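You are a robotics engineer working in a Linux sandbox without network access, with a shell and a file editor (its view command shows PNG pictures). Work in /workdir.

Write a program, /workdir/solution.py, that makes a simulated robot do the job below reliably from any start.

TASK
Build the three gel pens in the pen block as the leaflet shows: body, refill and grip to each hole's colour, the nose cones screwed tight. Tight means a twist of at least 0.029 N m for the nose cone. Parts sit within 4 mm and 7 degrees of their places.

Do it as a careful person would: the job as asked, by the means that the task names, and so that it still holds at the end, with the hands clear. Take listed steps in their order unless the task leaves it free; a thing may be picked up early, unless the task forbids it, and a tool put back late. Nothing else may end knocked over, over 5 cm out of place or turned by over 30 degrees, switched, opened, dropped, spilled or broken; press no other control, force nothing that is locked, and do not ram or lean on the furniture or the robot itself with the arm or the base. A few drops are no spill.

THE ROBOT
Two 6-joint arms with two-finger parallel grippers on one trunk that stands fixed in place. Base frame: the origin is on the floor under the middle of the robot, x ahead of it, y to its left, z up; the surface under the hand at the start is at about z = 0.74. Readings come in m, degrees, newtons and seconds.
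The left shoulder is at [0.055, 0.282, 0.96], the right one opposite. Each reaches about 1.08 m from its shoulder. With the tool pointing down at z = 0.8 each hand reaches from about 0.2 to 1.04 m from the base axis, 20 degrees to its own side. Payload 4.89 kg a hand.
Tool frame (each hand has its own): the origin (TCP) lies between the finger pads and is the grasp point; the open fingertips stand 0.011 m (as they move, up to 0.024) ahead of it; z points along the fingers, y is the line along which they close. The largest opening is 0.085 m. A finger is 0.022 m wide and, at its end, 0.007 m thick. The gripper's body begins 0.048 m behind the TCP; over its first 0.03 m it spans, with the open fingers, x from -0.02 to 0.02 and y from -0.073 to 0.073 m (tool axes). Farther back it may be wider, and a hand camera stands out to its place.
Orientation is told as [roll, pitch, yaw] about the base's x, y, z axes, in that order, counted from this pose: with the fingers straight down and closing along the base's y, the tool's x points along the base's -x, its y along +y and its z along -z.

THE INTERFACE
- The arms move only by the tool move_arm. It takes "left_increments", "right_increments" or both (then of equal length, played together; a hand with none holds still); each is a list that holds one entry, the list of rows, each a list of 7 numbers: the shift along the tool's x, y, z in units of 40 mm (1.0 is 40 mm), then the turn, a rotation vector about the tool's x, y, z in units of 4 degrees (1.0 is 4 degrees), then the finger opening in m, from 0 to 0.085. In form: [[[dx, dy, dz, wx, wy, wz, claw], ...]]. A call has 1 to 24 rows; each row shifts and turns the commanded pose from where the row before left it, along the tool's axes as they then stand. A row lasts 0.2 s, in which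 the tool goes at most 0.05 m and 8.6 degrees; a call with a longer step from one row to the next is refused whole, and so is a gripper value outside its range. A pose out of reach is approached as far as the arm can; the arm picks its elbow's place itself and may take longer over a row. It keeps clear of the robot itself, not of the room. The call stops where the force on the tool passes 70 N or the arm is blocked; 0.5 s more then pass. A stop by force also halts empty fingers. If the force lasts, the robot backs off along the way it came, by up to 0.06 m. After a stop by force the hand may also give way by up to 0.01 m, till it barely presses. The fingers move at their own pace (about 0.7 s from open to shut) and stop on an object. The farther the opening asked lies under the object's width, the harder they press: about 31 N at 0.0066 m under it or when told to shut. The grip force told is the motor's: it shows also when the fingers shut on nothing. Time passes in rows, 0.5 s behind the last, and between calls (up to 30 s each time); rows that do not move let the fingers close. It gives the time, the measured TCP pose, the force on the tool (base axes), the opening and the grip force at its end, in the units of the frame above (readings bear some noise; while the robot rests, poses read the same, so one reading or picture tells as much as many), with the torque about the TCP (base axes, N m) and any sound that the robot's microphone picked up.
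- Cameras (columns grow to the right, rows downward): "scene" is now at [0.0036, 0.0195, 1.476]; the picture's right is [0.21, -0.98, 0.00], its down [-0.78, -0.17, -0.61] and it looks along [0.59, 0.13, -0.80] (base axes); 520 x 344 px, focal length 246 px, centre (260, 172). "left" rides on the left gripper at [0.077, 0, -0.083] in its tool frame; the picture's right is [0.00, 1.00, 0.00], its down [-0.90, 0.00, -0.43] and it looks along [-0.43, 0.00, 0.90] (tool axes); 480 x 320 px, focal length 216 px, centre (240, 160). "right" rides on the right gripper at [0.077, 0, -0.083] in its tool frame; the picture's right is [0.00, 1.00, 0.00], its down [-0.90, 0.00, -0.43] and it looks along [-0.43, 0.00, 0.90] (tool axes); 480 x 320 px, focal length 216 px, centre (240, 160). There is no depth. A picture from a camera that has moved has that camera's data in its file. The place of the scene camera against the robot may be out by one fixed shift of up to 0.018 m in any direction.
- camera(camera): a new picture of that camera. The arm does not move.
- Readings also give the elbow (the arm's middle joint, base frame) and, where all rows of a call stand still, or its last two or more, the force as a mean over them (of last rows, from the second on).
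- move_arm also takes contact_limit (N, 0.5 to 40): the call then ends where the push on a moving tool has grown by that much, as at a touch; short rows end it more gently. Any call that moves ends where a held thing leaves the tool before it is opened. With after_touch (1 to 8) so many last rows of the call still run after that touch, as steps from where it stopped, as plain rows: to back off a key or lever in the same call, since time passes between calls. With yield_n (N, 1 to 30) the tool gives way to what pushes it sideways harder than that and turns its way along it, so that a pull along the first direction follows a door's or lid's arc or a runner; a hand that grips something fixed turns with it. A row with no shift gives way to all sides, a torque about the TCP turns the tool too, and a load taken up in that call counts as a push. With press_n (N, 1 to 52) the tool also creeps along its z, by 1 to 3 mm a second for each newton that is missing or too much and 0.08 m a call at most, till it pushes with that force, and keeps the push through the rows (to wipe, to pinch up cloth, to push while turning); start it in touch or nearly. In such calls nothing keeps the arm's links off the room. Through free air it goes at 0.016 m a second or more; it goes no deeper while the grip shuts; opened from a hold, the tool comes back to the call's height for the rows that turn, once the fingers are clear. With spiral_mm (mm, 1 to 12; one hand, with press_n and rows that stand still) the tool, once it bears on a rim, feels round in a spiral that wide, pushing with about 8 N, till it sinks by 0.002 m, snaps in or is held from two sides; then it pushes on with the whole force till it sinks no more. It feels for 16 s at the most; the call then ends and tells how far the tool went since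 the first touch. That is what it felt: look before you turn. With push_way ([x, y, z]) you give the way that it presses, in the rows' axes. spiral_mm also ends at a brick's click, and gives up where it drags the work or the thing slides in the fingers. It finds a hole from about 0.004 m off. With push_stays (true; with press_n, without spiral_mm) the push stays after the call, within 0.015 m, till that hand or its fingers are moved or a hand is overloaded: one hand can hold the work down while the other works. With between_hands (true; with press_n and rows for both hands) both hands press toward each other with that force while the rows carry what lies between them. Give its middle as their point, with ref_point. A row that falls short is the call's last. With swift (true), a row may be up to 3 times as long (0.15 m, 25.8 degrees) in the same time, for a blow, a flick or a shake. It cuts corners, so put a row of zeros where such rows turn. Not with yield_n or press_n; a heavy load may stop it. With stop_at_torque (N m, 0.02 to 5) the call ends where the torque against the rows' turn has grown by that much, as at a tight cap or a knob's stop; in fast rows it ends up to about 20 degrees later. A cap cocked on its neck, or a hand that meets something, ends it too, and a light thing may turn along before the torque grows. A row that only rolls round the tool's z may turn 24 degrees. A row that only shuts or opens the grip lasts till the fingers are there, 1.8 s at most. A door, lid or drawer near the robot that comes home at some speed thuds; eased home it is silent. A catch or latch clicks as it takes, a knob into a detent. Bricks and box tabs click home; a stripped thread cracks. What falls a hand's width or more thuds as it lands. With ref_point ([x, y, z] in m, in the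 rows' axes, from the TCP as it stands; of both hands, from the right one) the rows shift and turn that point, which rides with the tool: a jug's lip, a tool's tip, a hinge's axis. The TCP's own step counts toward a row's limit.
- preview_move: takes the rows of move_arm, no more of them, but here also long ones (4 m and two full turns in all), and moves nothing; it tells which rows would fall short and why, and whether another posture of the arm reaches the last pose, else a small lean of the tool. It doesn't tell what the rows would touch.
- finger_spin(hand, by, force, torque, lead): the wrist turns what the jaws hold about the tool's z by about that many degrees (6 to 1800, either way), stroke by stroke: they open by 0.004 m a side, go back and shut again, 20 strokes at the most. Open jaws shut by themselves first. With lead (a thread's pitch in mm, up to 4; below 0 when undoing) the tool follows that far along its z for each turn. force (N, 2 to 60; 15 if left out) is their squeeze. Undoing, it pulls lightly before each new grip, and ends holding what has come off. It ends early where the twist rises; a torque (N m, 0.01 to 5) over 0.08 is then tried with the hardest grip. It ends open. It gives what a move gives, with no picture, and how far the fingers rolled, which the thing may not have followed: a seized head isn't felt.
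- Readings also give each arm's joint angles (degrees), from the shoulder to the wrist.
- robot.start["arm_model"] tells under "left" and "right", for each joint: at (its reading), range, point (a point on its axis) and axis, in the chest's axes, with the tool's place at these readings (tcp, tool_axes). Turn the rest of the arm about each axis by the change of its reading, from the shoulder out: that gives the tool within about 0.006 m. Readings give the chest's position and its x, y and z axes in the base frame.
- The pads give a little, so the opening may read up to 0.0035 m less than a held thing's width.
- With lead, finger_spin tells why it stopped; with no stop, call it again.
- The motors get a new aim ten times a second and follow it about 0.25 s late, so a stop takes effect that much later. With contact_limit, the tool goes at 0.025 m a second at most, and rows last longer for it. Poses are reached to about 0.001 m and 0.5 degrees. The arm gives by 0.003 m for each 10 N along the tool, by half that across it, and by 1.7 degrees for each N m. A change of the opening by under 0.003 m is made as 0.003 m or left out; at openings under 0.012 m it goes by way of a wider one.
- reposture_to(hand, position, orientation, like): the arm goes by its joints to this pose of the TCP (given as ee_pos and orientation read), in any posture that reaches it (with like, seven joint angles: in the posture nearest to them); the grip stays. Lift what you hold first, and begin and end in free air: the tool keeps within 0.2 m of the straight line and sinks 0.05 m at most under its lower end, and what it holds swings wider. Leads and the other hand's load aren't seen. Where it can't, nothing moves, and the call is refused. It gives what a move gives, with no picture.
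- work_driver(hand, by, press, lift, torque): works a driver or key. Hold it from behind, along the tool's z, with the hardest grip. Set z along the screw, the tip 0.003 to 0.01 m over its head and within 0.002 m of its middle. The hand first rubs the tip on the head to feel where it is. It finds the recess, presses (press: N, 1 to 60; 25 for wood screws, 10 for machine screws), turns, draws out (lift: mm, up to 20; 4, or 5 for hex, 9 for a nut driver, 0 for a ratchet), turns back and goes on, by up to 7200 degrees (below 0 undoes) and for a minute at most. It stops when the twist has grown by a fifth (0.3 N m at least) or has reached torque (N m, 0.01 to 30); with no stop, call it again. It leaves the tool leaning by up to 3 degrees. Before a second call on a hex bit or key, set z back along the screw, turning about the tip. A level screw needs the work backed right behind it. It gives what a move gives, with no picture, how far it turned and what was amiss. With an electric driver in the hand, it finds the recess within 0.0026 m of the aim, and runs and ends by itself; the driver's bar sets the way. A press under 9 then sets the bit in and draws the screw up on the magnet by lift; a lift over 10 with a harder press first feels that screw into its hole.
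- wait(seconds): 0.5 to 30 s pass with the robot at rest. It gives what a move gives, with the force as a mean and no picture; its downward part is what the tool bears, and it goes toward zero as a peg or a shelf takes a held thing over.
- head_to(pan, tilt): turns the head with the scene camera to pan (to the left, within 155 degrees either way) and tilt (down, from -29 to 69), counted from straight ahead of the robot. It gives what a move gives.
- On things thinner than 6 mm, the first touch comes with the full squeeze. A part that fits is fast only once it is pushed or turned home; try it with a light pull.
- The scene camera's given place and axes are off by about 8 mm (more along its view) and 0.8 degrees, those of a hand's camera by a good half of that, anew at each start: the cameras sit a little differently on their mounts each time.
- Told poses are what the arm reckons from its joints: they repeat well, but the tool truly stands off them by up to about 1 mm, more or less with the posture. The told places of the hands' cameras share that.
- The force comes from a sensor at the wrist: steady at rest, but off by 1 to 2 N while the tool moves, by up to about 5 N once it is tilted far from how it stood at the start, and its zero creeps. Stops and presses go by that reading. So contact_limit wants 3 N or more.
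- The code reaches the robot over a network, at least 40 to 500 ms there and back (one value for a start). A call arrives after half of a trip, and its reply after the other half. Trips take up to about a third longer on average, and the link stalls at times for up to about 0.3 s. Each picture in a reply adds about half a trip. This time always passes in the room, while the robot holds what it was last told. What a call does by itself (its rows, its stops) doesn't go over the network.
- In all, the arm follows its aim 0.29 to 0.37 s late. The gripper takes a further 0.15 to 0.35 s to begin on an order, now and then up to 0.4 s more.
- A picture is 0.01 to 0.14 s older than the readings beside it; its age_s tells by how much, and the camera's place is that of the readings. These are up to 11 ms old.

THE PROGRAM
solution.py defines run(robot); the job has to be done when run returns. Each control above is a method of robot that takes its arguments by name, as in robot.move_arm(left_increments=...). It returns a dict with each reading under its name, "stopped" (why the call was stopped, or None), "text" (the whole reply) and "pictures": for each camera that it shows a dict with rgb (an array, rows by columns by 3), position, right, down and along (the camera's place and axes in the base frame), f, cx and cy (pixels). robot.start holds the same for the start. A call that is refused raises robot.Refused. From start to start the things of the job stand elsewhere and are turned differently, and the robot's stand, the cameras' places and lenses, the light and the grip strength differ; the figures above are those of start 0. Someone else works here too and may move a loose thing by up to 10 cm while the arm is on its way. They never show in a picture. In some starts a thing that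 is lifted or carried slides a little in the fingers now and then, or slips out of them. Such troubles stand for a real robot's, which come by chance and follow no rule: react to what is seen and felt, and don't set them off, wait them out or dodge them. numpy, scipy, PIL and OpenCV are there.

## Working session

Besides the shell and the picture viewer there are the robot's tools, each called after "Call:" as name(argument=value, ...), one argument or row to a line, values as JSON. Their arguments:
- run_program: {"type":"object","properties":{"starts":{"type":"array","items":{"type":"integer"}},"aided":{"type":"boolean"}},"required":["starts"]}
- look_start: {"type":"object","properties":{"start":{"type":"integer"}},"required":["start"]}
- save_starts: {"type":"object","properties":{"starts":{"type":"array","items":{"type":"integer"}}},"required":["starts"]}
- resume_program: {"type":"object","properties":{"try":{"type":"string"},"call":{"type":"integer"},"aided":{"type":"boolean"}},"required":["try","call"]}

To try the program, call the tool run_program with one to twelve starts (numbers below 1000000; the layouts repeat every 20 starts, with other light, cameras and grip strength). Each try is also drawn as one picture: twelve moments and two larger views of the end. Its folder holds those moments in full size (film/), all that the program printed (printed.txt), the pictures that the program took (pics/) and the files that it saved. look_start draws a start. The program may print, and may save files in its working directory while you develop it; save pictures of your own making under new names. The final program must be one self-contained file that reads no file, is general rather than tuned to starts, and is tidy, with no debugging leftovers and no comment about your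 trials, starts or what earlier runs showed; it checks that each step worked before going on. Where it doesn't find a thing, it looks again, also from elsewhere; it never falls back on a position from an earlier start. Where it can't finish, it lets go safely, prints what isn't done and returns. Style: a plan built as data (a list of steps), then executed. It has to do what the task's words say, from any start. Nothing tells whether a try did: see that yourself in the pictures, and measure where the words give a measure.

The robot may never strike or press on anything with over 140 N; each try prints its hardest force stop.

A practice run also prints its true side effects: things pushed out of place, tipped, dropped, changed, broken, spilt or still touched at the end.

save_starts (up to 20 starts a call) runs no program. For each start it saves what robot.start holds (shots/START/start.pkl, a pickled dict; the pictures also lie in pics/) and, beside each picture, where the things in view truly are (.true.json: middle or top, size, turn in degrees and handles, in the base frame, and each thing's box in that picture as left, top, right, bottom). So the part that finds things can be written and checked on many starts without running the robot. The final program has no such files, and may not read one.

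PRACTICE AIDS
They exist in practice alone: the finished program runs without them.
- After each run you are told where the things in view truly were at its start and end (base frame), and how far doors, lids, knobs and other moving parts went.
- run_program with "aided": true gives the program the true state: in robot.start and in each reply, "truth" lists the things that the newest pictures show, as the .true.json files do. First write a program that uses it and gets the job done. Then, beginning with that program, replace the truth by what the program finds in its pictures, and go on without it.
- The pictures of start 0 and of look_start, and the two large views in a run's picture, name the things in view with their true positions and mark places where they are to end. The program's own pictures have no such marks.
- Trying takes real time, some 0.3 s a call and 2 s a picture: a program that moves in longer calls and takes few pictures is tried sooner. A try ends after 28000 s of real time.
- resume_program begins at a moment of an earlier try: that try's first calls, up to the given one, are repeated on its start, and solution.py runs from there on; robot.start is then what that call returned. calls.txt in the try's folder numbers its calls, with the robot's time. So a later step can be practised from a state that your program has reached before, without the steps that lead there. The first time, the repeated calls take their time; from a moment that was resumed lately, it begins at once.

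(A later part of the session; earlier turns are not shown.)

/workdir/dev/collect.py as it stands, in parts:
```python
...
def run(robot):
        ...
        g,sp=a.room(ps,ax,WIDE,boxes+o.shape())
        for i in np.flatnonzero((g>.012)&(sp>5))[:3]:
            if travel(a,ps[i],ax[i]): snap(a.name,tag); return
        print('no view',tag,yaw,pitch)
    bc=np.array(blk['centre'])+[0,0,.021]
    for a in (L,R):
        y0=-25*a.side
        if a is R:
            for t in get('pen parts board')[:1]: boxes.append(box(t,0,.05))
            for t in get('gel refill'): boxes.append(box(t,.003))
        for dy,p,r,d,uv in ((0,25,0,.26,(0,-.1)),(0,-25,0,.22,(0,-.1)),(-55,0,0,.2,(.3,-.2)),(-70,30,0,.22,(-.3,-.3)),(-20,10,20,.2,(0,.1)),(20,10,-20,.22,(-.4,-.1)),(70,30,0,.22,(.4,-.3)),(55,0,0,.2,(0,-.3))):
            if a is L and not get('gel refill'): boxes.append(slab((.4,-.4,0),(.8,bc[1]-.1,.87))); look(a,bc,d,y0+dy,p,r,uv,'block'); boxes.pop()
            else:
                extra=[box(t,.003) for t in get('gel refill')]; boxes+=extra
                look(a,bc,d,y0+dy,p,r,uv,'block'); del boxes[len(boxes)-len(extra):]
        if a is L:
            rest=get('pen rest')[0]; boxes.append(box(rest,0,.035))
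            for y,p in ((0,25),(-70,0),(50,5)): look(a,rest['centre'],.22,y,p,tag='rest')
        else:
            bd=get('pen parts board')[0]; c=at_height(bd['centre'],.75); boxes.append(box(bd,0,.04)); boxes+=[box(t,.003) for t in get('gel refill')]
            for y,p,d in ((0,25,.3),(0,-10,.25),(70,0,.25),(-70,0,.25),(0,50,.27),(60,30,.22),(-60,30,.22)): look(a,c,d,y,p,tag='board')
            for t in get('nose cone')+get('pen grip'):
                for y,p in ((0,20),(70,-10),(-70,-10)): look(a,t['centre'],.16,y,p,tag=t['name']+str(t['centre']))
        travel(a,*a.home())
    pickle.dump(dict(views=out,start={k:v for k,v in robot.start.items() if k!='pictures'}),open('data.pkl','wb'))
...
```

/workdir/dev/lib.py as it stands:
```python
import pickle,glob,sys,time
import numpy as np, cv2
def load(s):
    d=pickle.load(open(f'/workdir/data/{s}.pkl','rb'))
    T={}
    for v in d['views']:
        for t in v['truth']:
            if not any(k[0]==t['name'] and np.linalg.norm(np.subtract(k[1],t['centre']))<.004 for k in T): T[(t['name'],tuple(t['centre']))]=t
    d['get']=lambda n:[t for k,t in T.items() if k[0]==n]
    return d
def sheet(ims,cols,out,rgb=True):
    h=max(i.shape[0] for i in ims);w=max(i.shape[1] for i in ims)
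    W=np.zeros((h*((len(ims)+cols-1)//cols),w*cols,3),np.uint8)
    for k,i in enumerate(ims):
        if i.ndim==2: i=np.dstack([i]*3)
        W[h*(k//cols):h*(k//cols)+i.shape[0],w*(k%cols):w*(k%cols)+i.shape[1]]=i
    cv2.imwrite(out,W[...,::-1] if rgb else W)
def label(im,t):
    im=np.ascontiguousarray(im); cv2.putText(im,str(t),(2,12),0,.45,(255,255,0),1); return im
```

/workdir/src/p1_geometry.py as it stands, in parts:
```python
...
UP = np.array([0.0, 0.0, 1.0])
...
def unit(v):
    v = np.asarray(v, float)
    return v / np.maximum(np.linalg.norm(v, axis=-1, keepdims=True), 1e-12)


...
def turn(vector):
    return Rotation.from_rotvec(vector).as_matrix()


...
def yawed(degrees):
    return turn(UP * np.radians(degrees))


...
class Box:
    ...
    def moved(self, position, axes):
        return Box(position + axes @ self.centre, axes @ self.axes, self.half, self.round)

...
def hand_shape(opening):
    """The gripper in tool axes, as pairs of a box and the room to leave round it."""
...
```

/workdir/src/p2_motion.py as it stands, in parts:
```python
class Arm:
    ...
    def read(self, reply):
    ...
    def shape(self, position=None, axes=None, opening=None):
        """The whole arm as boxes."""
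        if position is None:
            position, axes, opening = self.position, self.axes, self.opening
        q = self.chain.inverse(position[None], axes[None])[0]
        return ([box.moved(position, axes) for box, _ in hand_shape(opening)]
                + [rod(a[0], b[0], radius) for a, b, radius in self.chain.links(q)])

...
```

View /workdir/view/a.png

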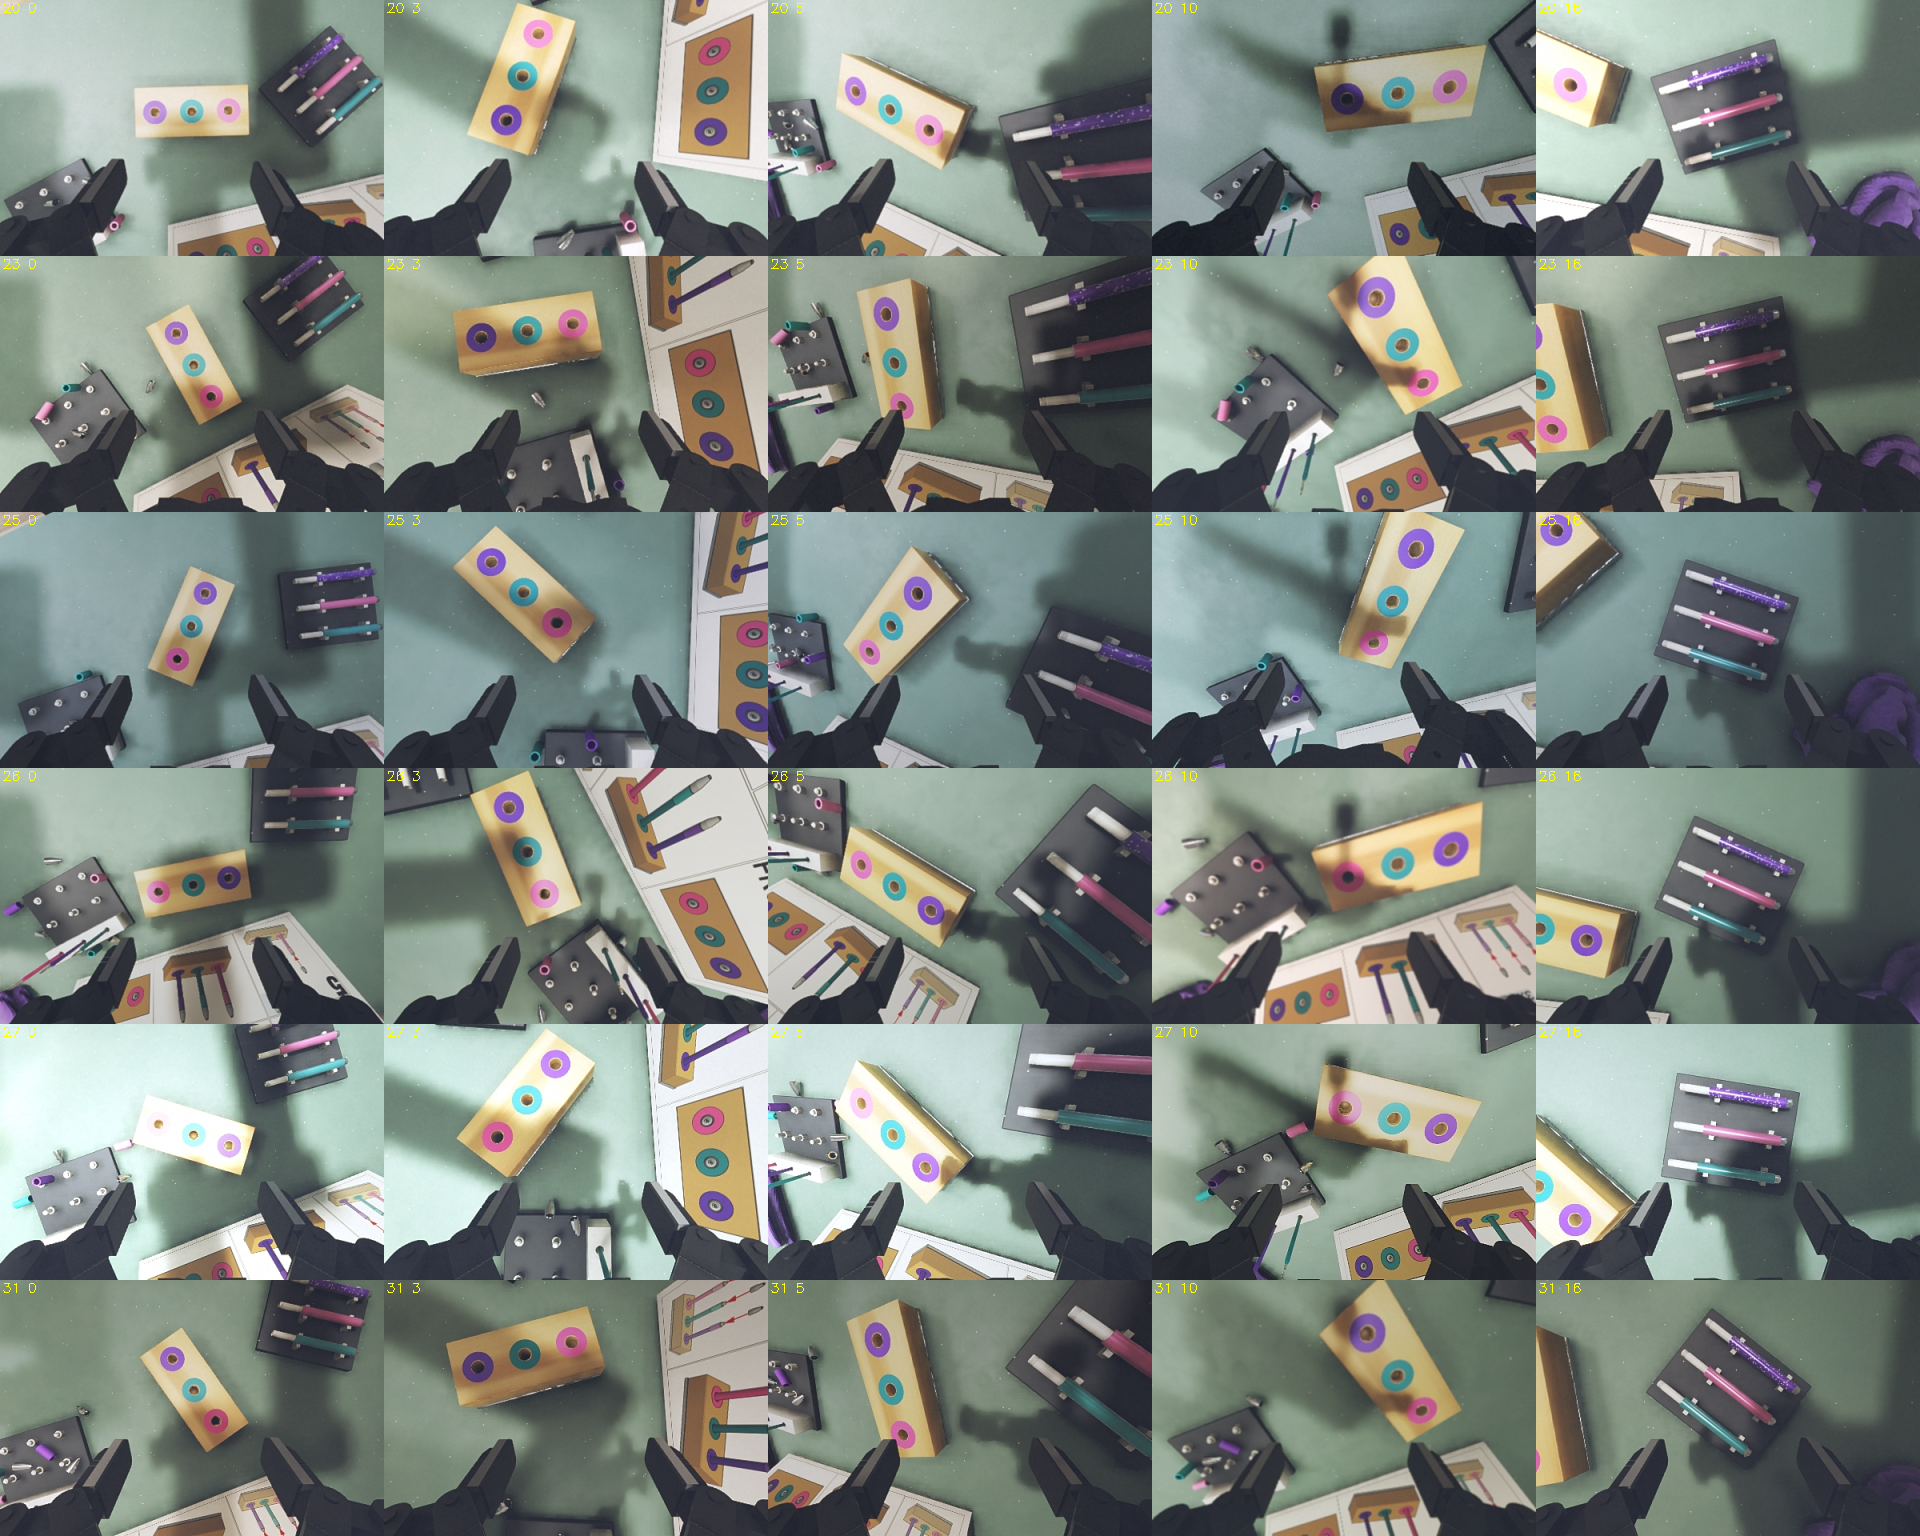

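```bash
cd /workdir; cat > dev/t_cal.py <<'EOF'
import sys; sys.path.insert(0,'dev')
from lib import *
exec(open('src/p1_geometry.py').read())
def sample(im,uv):
    flat=uv.reshape(-1,2).astype(np.float32)-.5
    pad=np.zeros((-len(flat)%256,2),np.float32)
    o=cv2.remap(im,np.vstack([flat,pad]).reshape(-1,256,2),None,cv2.INTER_LINEAR,borderMode=cv2.BORDER_REPLICATE)
    return o.reshape(-1,*im.shape[2:])[:len(flat)].reshape(*uv.shape[:-1],*im.shape[2:])
class V:
    def __init__(s,v):
        p=v['pic']; s.p=np.array(p['position']); s.A=np.column_stack([p['right'],p['down'],p['along']]); s.f=p['f']; s.c=np.array([p['cx'],p['cy']])
        rgb=np.array(p['rgb']).astype(np.float32); s.rgb=rgb
        g=cv2.GaussianBlur(rgb,(0,0),.7); 
        s.Y=((g[...,0]+g[...,1])/2-g[...,2])/(cv2.GaussianBlur(g.mean(2),(0,0),3)+30)
    def proj(s,P,l):
        c=((P-s.p)@s.A-l[:3])@turn(l[3:6]); n=c[...,:2]/c[...,2:]
        return s.c+n*s.f*(1+l[6])*(1+l[7]*(n**2).sum(-1,keepdims=True))
th=np.linspace(0,2*np.pi,48,endpoint=False); circ=np.c_[np.cos(th),np.sin(th),0*th]
def rings(b): 
    u=np.array([np.cos(b[3]),np.sin(b[3]),0]); return (b[:3]+np.array([-1,0,1])[:,None,None]*b[4]*u+circ*b[5])
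for mode in ('full','plain'):
  E=[]
  for s in range(20,40):
    d=load(s); t=d['get']('pen block')[0]
    for cam in ('left','right'):
        vs=[V(v) for v in d['views'] if v['tag']=='block' and v['cam']==cam]
        x=np.r_[np.zeros(8),t['centre'][:2]+np.random.randn(2)*.003,.782,np.radians(t['yaw']),.055,.018]; x0=x.copy()
        for rng in (10,5,3):
            obs=[]
            for v in vs:
                uv=v.proj(rings(x[8:]),x[:8]); tg=np.roll(uv,-1,1)-np.roll(uv,1,1); n=unit(np.stack([tg[...,1],-tg[...,0]],-1)); n*=np.sign((n*(uv-uv.mean(1,keepdims=True))).sum(-1,keepdims=True))
                r=np.arange(-rng,rng+.1,.25); pts=uv[...,None,:]+n[...,None,:]*r[:,None]
                g=sample(v.Y,pts+n[...,None,:])-sample(v.Y,pts-n[...,None,:]); 
                w=np.clip(g-.6*g.max(-1,keepdims=True),0,None); off=(w*r).sum(-1)/(w.sum(-1)+1e-9)
                ok=(g.max(-1)>.08)&(uv[...,1]>4)&(uv[...,1]<195)&(abs(uv[...,0]-240)<236)
                obs.append((uv+n*off[...,None],n,ok))
            sig=np.r_[[.004]*3,[.008]*3,(.02,.05) if mode=='full' else (1e-6,1e-6),1,1,.02,1,(1e-6 ),.002]
            def res(x): return np.concatenate([(((v.proj(rings(x[8:]),x[:8])-e)*n).sum(-1)[ok]) for v,(e,n,ok) in zip(vs,obs)]+[(x-x0)/sig*2])
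            o=optimize.least_squares(res,x,loss='soft_l1',f_scale=.7,x_scale=np.r_[[.001]*3,[.003]*3,.003,.003,[.001]*3,.01,.001,.001]); x=o.x
        r=res(x)[:-14]; e=(x[8:11]-[*t['centre'][:2],.782])*1000; E.append(np.r_[e,x[6]*100,x[7]*100,np.median(abs(r)),x[13]*1000,x[:3]*1000,np.degrees(x[3:6])])
        if mode=='plain': d.setdefault('lens',{})[cam]=x[:6]; pickle.dump(x,open(f'data/{s}_{cam}.cal','wb'))
  E=np.array(E); np.set_printoptions(precision=2,suppress=True,linewidth=160)
  print(mode,'ex ey ez f% k1% medres r  t  rot'); print(E.mean(0)); print(E.std(0)); print(abs(E).max(0))
EOF
time python3 dev/t_cal.py
```

```text
full ex ey ez f% k1% medres r  t  rot
[ 0.1  -0.13 -0.85 -0.46  0.13  0.16 17.63 -0.59 -0.19 -0.11 -0.05  0.08  0.02]
[0.6  0.57 0.39 0.44 0.23 0.02 0.06 2.35 2.58 4.93 0.27 0.3  0.37]
[ 1.48  2.    1.55  1.72  0.69  0.21 17.76  4.83  7.01 13.34  0.74  0.68  1.16]
plain ex ey ez f% k1% medres r  t  rot
[ 0.11 -0.12 -0.88 -0.    0.    0.16 17.63 -0.55 -0.21 -0.92 -0.06  0.07  0.02]
[0.6  0.57 0.38 0.   0.   0.02 0.06 2.38 2.58 5.32 0.27 0.3  0.37]
[ 1.49  2.    1.58  0.    0.    0.21 17.77  4.89  6.99 14.14  0.71  0.68  1.16]
real	0m21.523s
user	0m40.782s
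sys	0m0.431s
```

```bash
cd /workdir; cat > src/p3_view.py <<'EOF'


# ---------------------------------------------------------------- pictures

def sample(image, pixels):
    """The image at fractional pixel places."""
    flat = pixels.reshape(-1, 2).astype(np.float32) - 0.5
    padded = np.vstack([flat, np.zeros((-len(flat) % 256, 2), np.float32)]).reshape(-1, 256, 2)
    found = cv2.remap(image, padded, None, cv2.INTER_LINEAR, borderMode=cv2.BORDER_CONSTANT)
    return found.reshape(-1, *image.shape[2:])[:len(flat)].reshape(*pixels.shape[:-1], *image.shape[2:])


def blur(image, sigma):
    return cv2.GaussianBlur(np.float32(image), (0, 0), sigma)


def ramp(value, low, high):
    return np.clip((value - low) / (high - low), 0, 1)


class View:
    """A picture with its camera. `arm` is the arm that carries the camera, if any."""

    def __init__(self, picture, arm=None):
        self.arm = arm
        self.rgb = np.asarray(picture["rgb"], np.uint8)
        self.told = np.array(picture["position"], float)
        self.told_axes = Rotation.from_matrix(
            np.column_stack([picture["right"], picture["down"], picture["along"]])).as_matrix()
        self.focal, self.middle = float(picture["f"]), np.array([picture["cx"], picture["cy"]], float)
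        self.hand = [] if arm is None else [box.moved(arm.position, arm.axes)
                                            for box, _ in hand_shape(arm.opening)[4:] + hand_shape(0)[1:2]]
        self.settle()
        self.tone = np.log(blur(self.rgb, 0.6) + 25)
        self.light = self.tone.mean(2)
        smooth = np.log(blur(self.rgb, 0.9) + 12)
        red, green, blue = (smooth[..., i] for i in range(3))
        self.rosy, self.bluish = red - green, blue - green
        self.yellow = (red + green) / 2 - blue

    def settle(self, lens=None):
        """Puts the camera where it truly sits on its mount."""
        bias = np.zeros(3) if self.arm is None else self.arm.bias
        if lens is None:
            lens = np.zeros(6) if self.arm is None else self.arm.lens
        self.position, self.axes = self.told - bias + self.told_axes @ lens[:3], self.told_axes @ turn(lens[3:])

    def project(self, points):
        local = (points - self.position) @ self.axes
        return self.middle + self.focal * local[..., :2] / np.maximum(local[..., 2:], 0.01)

    def rays(self, pixels):
        local = np.concatenate([(pixels - self.middle) / self.focal, np.ones_like(pixels[..., :1])], -1)
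        return unit(local @ self.axes.T)

    def on_plane(self, pixels, height):
        rays = self.rays(np.asarray(pixels, float))
        return self.position + rays * (height - self.position[2]) / np.minimum(rays[..., 2:], -0.02)
EOF
cat >> dev/lib.py <<'EOF'
class FakeArm: pass
def views(d,s,G,tag=None,cam=None,start=None):
    out=[]
    for v in d['views']:
        if v['cam']=='scene' or v['tag']=='start': continue
        if tag and not v['tag'].startswith(tag): continue
        if cam and v['cam']!=cam: continue
        a=FakeArm(); a.name=v['cam']; a.position,a.axes,a.opening=v['pose']; x=pickle.load(open(f"/workdir/data/{s}_{v['cam']}.cal",'rb')); a.lens=x[:6]
        a.bias=x[8:11]-[*d['get']('pen block')[0]['centre'][:2],.7812]; a.position=a.position-a.bias
        w=G['View'](v['pic'],a); w.tag=v['tag']; out.append(w)
    return out
def src(*names):
    G={}
    exec(compile(''.join(open(f).read() for n in names for f in sorted(glob.glob(f'/workdir/src/p{n}_*.py'))),'src','exec'),G); return G
def crop(v,P,r=32,sc=3):
    c=v.project(np.array(P,float)); M=np.array([[sc,0,sc*(r-c[0]+.5)-.5],[0,sc,sc*(r-c[1]+.5)-.5]])
    im=cv2.warpAffine(v.rgb,M,(2*r*sc,2*r*sc),flags=cv2.INTER_CUBIC)
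    return im,lambda Q:((v.project(np.array(Q,float))-c+r)*sc-.5)
def dots(im,uv,col=(255,255,0)):
    for p in uv.reshape(-1,2):
        x,y=int(round(p[0])),int(round(p[1]))
        if 0<=x<im.shape[1] and 0<=y<im.shape[0]: im[y,x]=col
EOF
python3 - <<'EOF'
import sys; sys.path.insert(0,'dev')
from lib import *
G=src(1,3); ims=[]
for s in range(20,40):
    d=load(s); vs=views(d,s,G,'nose')
    for t in d['get']('nose cone'):
        m=[v for v in vs if np.linalg.norm(np.array(eval(v.tag[9:]))-t['centre'])<.004]
        for v in m[:2]:
            im,pr=crop(v,t['centre'],26,3); cv2.circle(im,tuple(pr(t['centre']).astype(int)),1,(255,0,0)); ims.append(label(im,f"{s} t{t['tilt']}"))
sheet(ims[:96],12,'view/a.png'); print(len(ims))
EOF
```

```text
112
```

View /workdir/view/a.png

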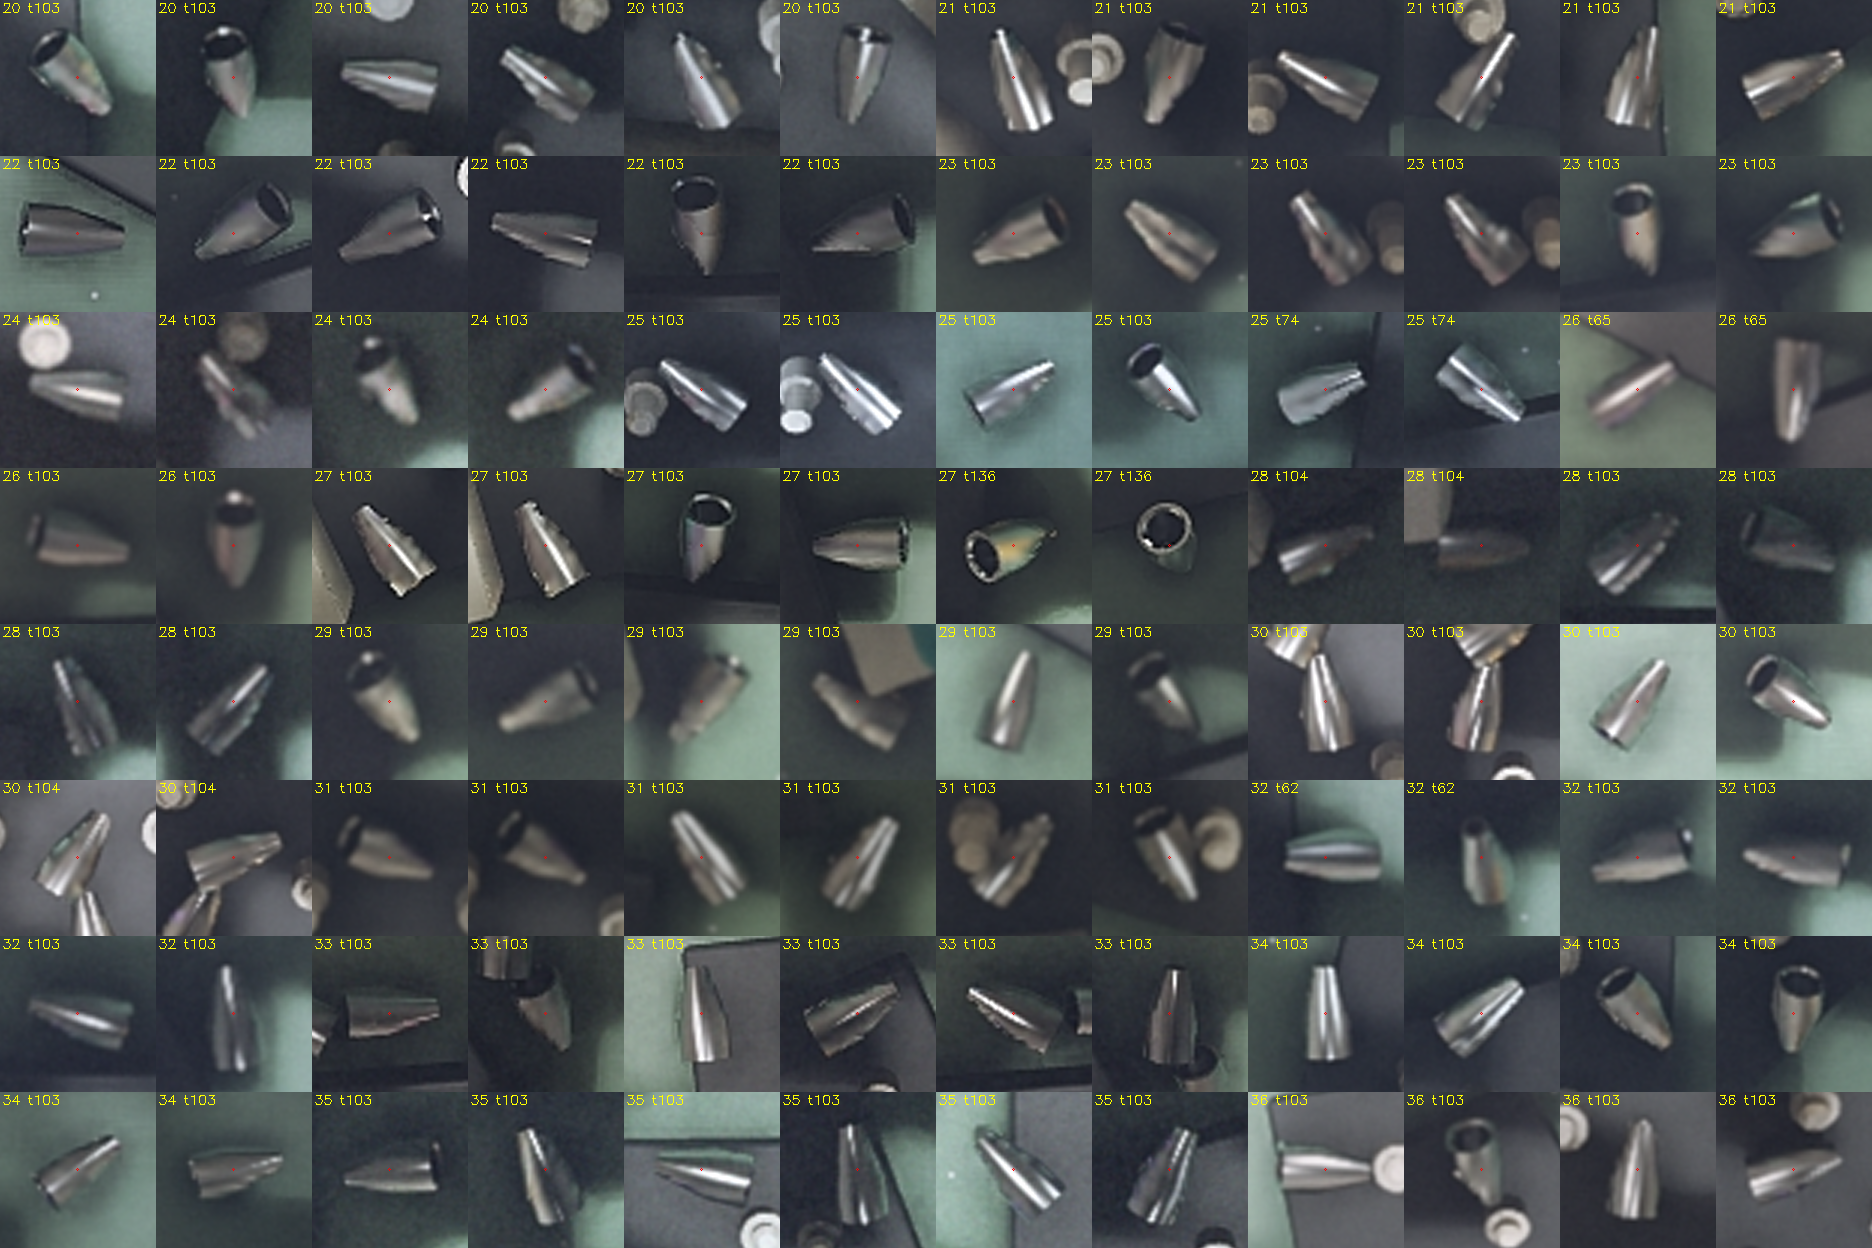

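```bash
cd /workdir; python3 - <<'EOF'
import sys; sys.path.insert(0,'dev')
from lib import *
G=src(1,3); globals().update({k:G[k] for k in ('sample','yawed','UP')})
def ortho(vs,o,ex,ey,rx,ry,px=.00025):
    X,Y=np.meshgrid(np.arange(*rx,px),np.arange(*ry,px)); P=o+X[...,None]*ex+Y[...,None]*ey
    ims=np.array([sample(v.rgb,v.project(P)) for v in vs]).astype(float)
    im=np.median(ims,0); im=(255*(im/im.max())**.8).astype(np.uint8).copy()
    for x in np.arange(np.ceil(rx[0]*100),rx[1]*100): 
        c=int((x/100-rx[0])/px); im[::4,c]=(255,0,0); cv2.putText(im,str(int(x*10)),(c+2,10),0,.35,(255,255,0))
    for y in np.arange(np.ceil(ry[0]*100),ry[1]*100): 
        c=int((y/100-ry[0])/px); im[c,::4]=(255,0,0); cv2.putText(im,str(int(y*10)),(2,c-2),0,.35,(255,255,0))
    return im
ims=[]
s=37; d=load(s); t=d['get']('pen parts board')[0]; R=yawed(t['yaw']); vs=views(d,s,G,'board')
for z in (.75,.78): ims.append(ortho(vs,np.array([*t['centre'][:2],z]),R[:,0],R[:,1],(-.085,.02),(-.075,.08)))
t=d['get']('pen rest')[0]; R=yawed(t['yaw']); vs=views(d,s,G,'rest')
ims.append(ortho(vs,np.array([*t['centre'][:2],.764]),R[:,0],R[:,1],(-.09,.09),(-.075,.08)))
sheet(ims[:2],2,'view/a.png'); a=cv2.imread('view/a.png'); b=ims[2][...,::-1]
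top=np.hstack([a,b[:a.shape[0]]])
# side sections through the peg rows
ims=[]
for s in (37,22,27):
    d=load(s); t=d['get']('pen parts board')[0]; R=yawed(t['yaw']); vs=views(d,s,G,'',cam='right')
    for y in (-.045,0):
        o=np.array([*t['centre'][:2],.75])+R[:,1]*y
        v=max([v for v in vs if (abs(v.project(o)-[240,120])<[200,100]).all()],key=lambda v:abs(G['unit'](o-v.position)@R[:,1])/np.linalg.norm(o-v.position)**.5)
        ims.append(label(ortho([v],o,R[:,0],-UP,(-.015,.015),(-.035,.01),.000125),'      %.0f'%np.degrees(np.arcsin(G['unit'](v.position-o)[2]))))
bot=np.hstack(ims)[...,::-1]; W=np.zeros((top.shape[0]+bot.shape[0],max(top.shape[1],bot.shape[1]),3),np.uint8); W[:top.shape[0],:top.shape[1]]=top; W[top.shape[0]:,:bot.shape[1]]=bot
cv2.imwrite('view/a.png',W)
EOF
```

```text
(no output)
```

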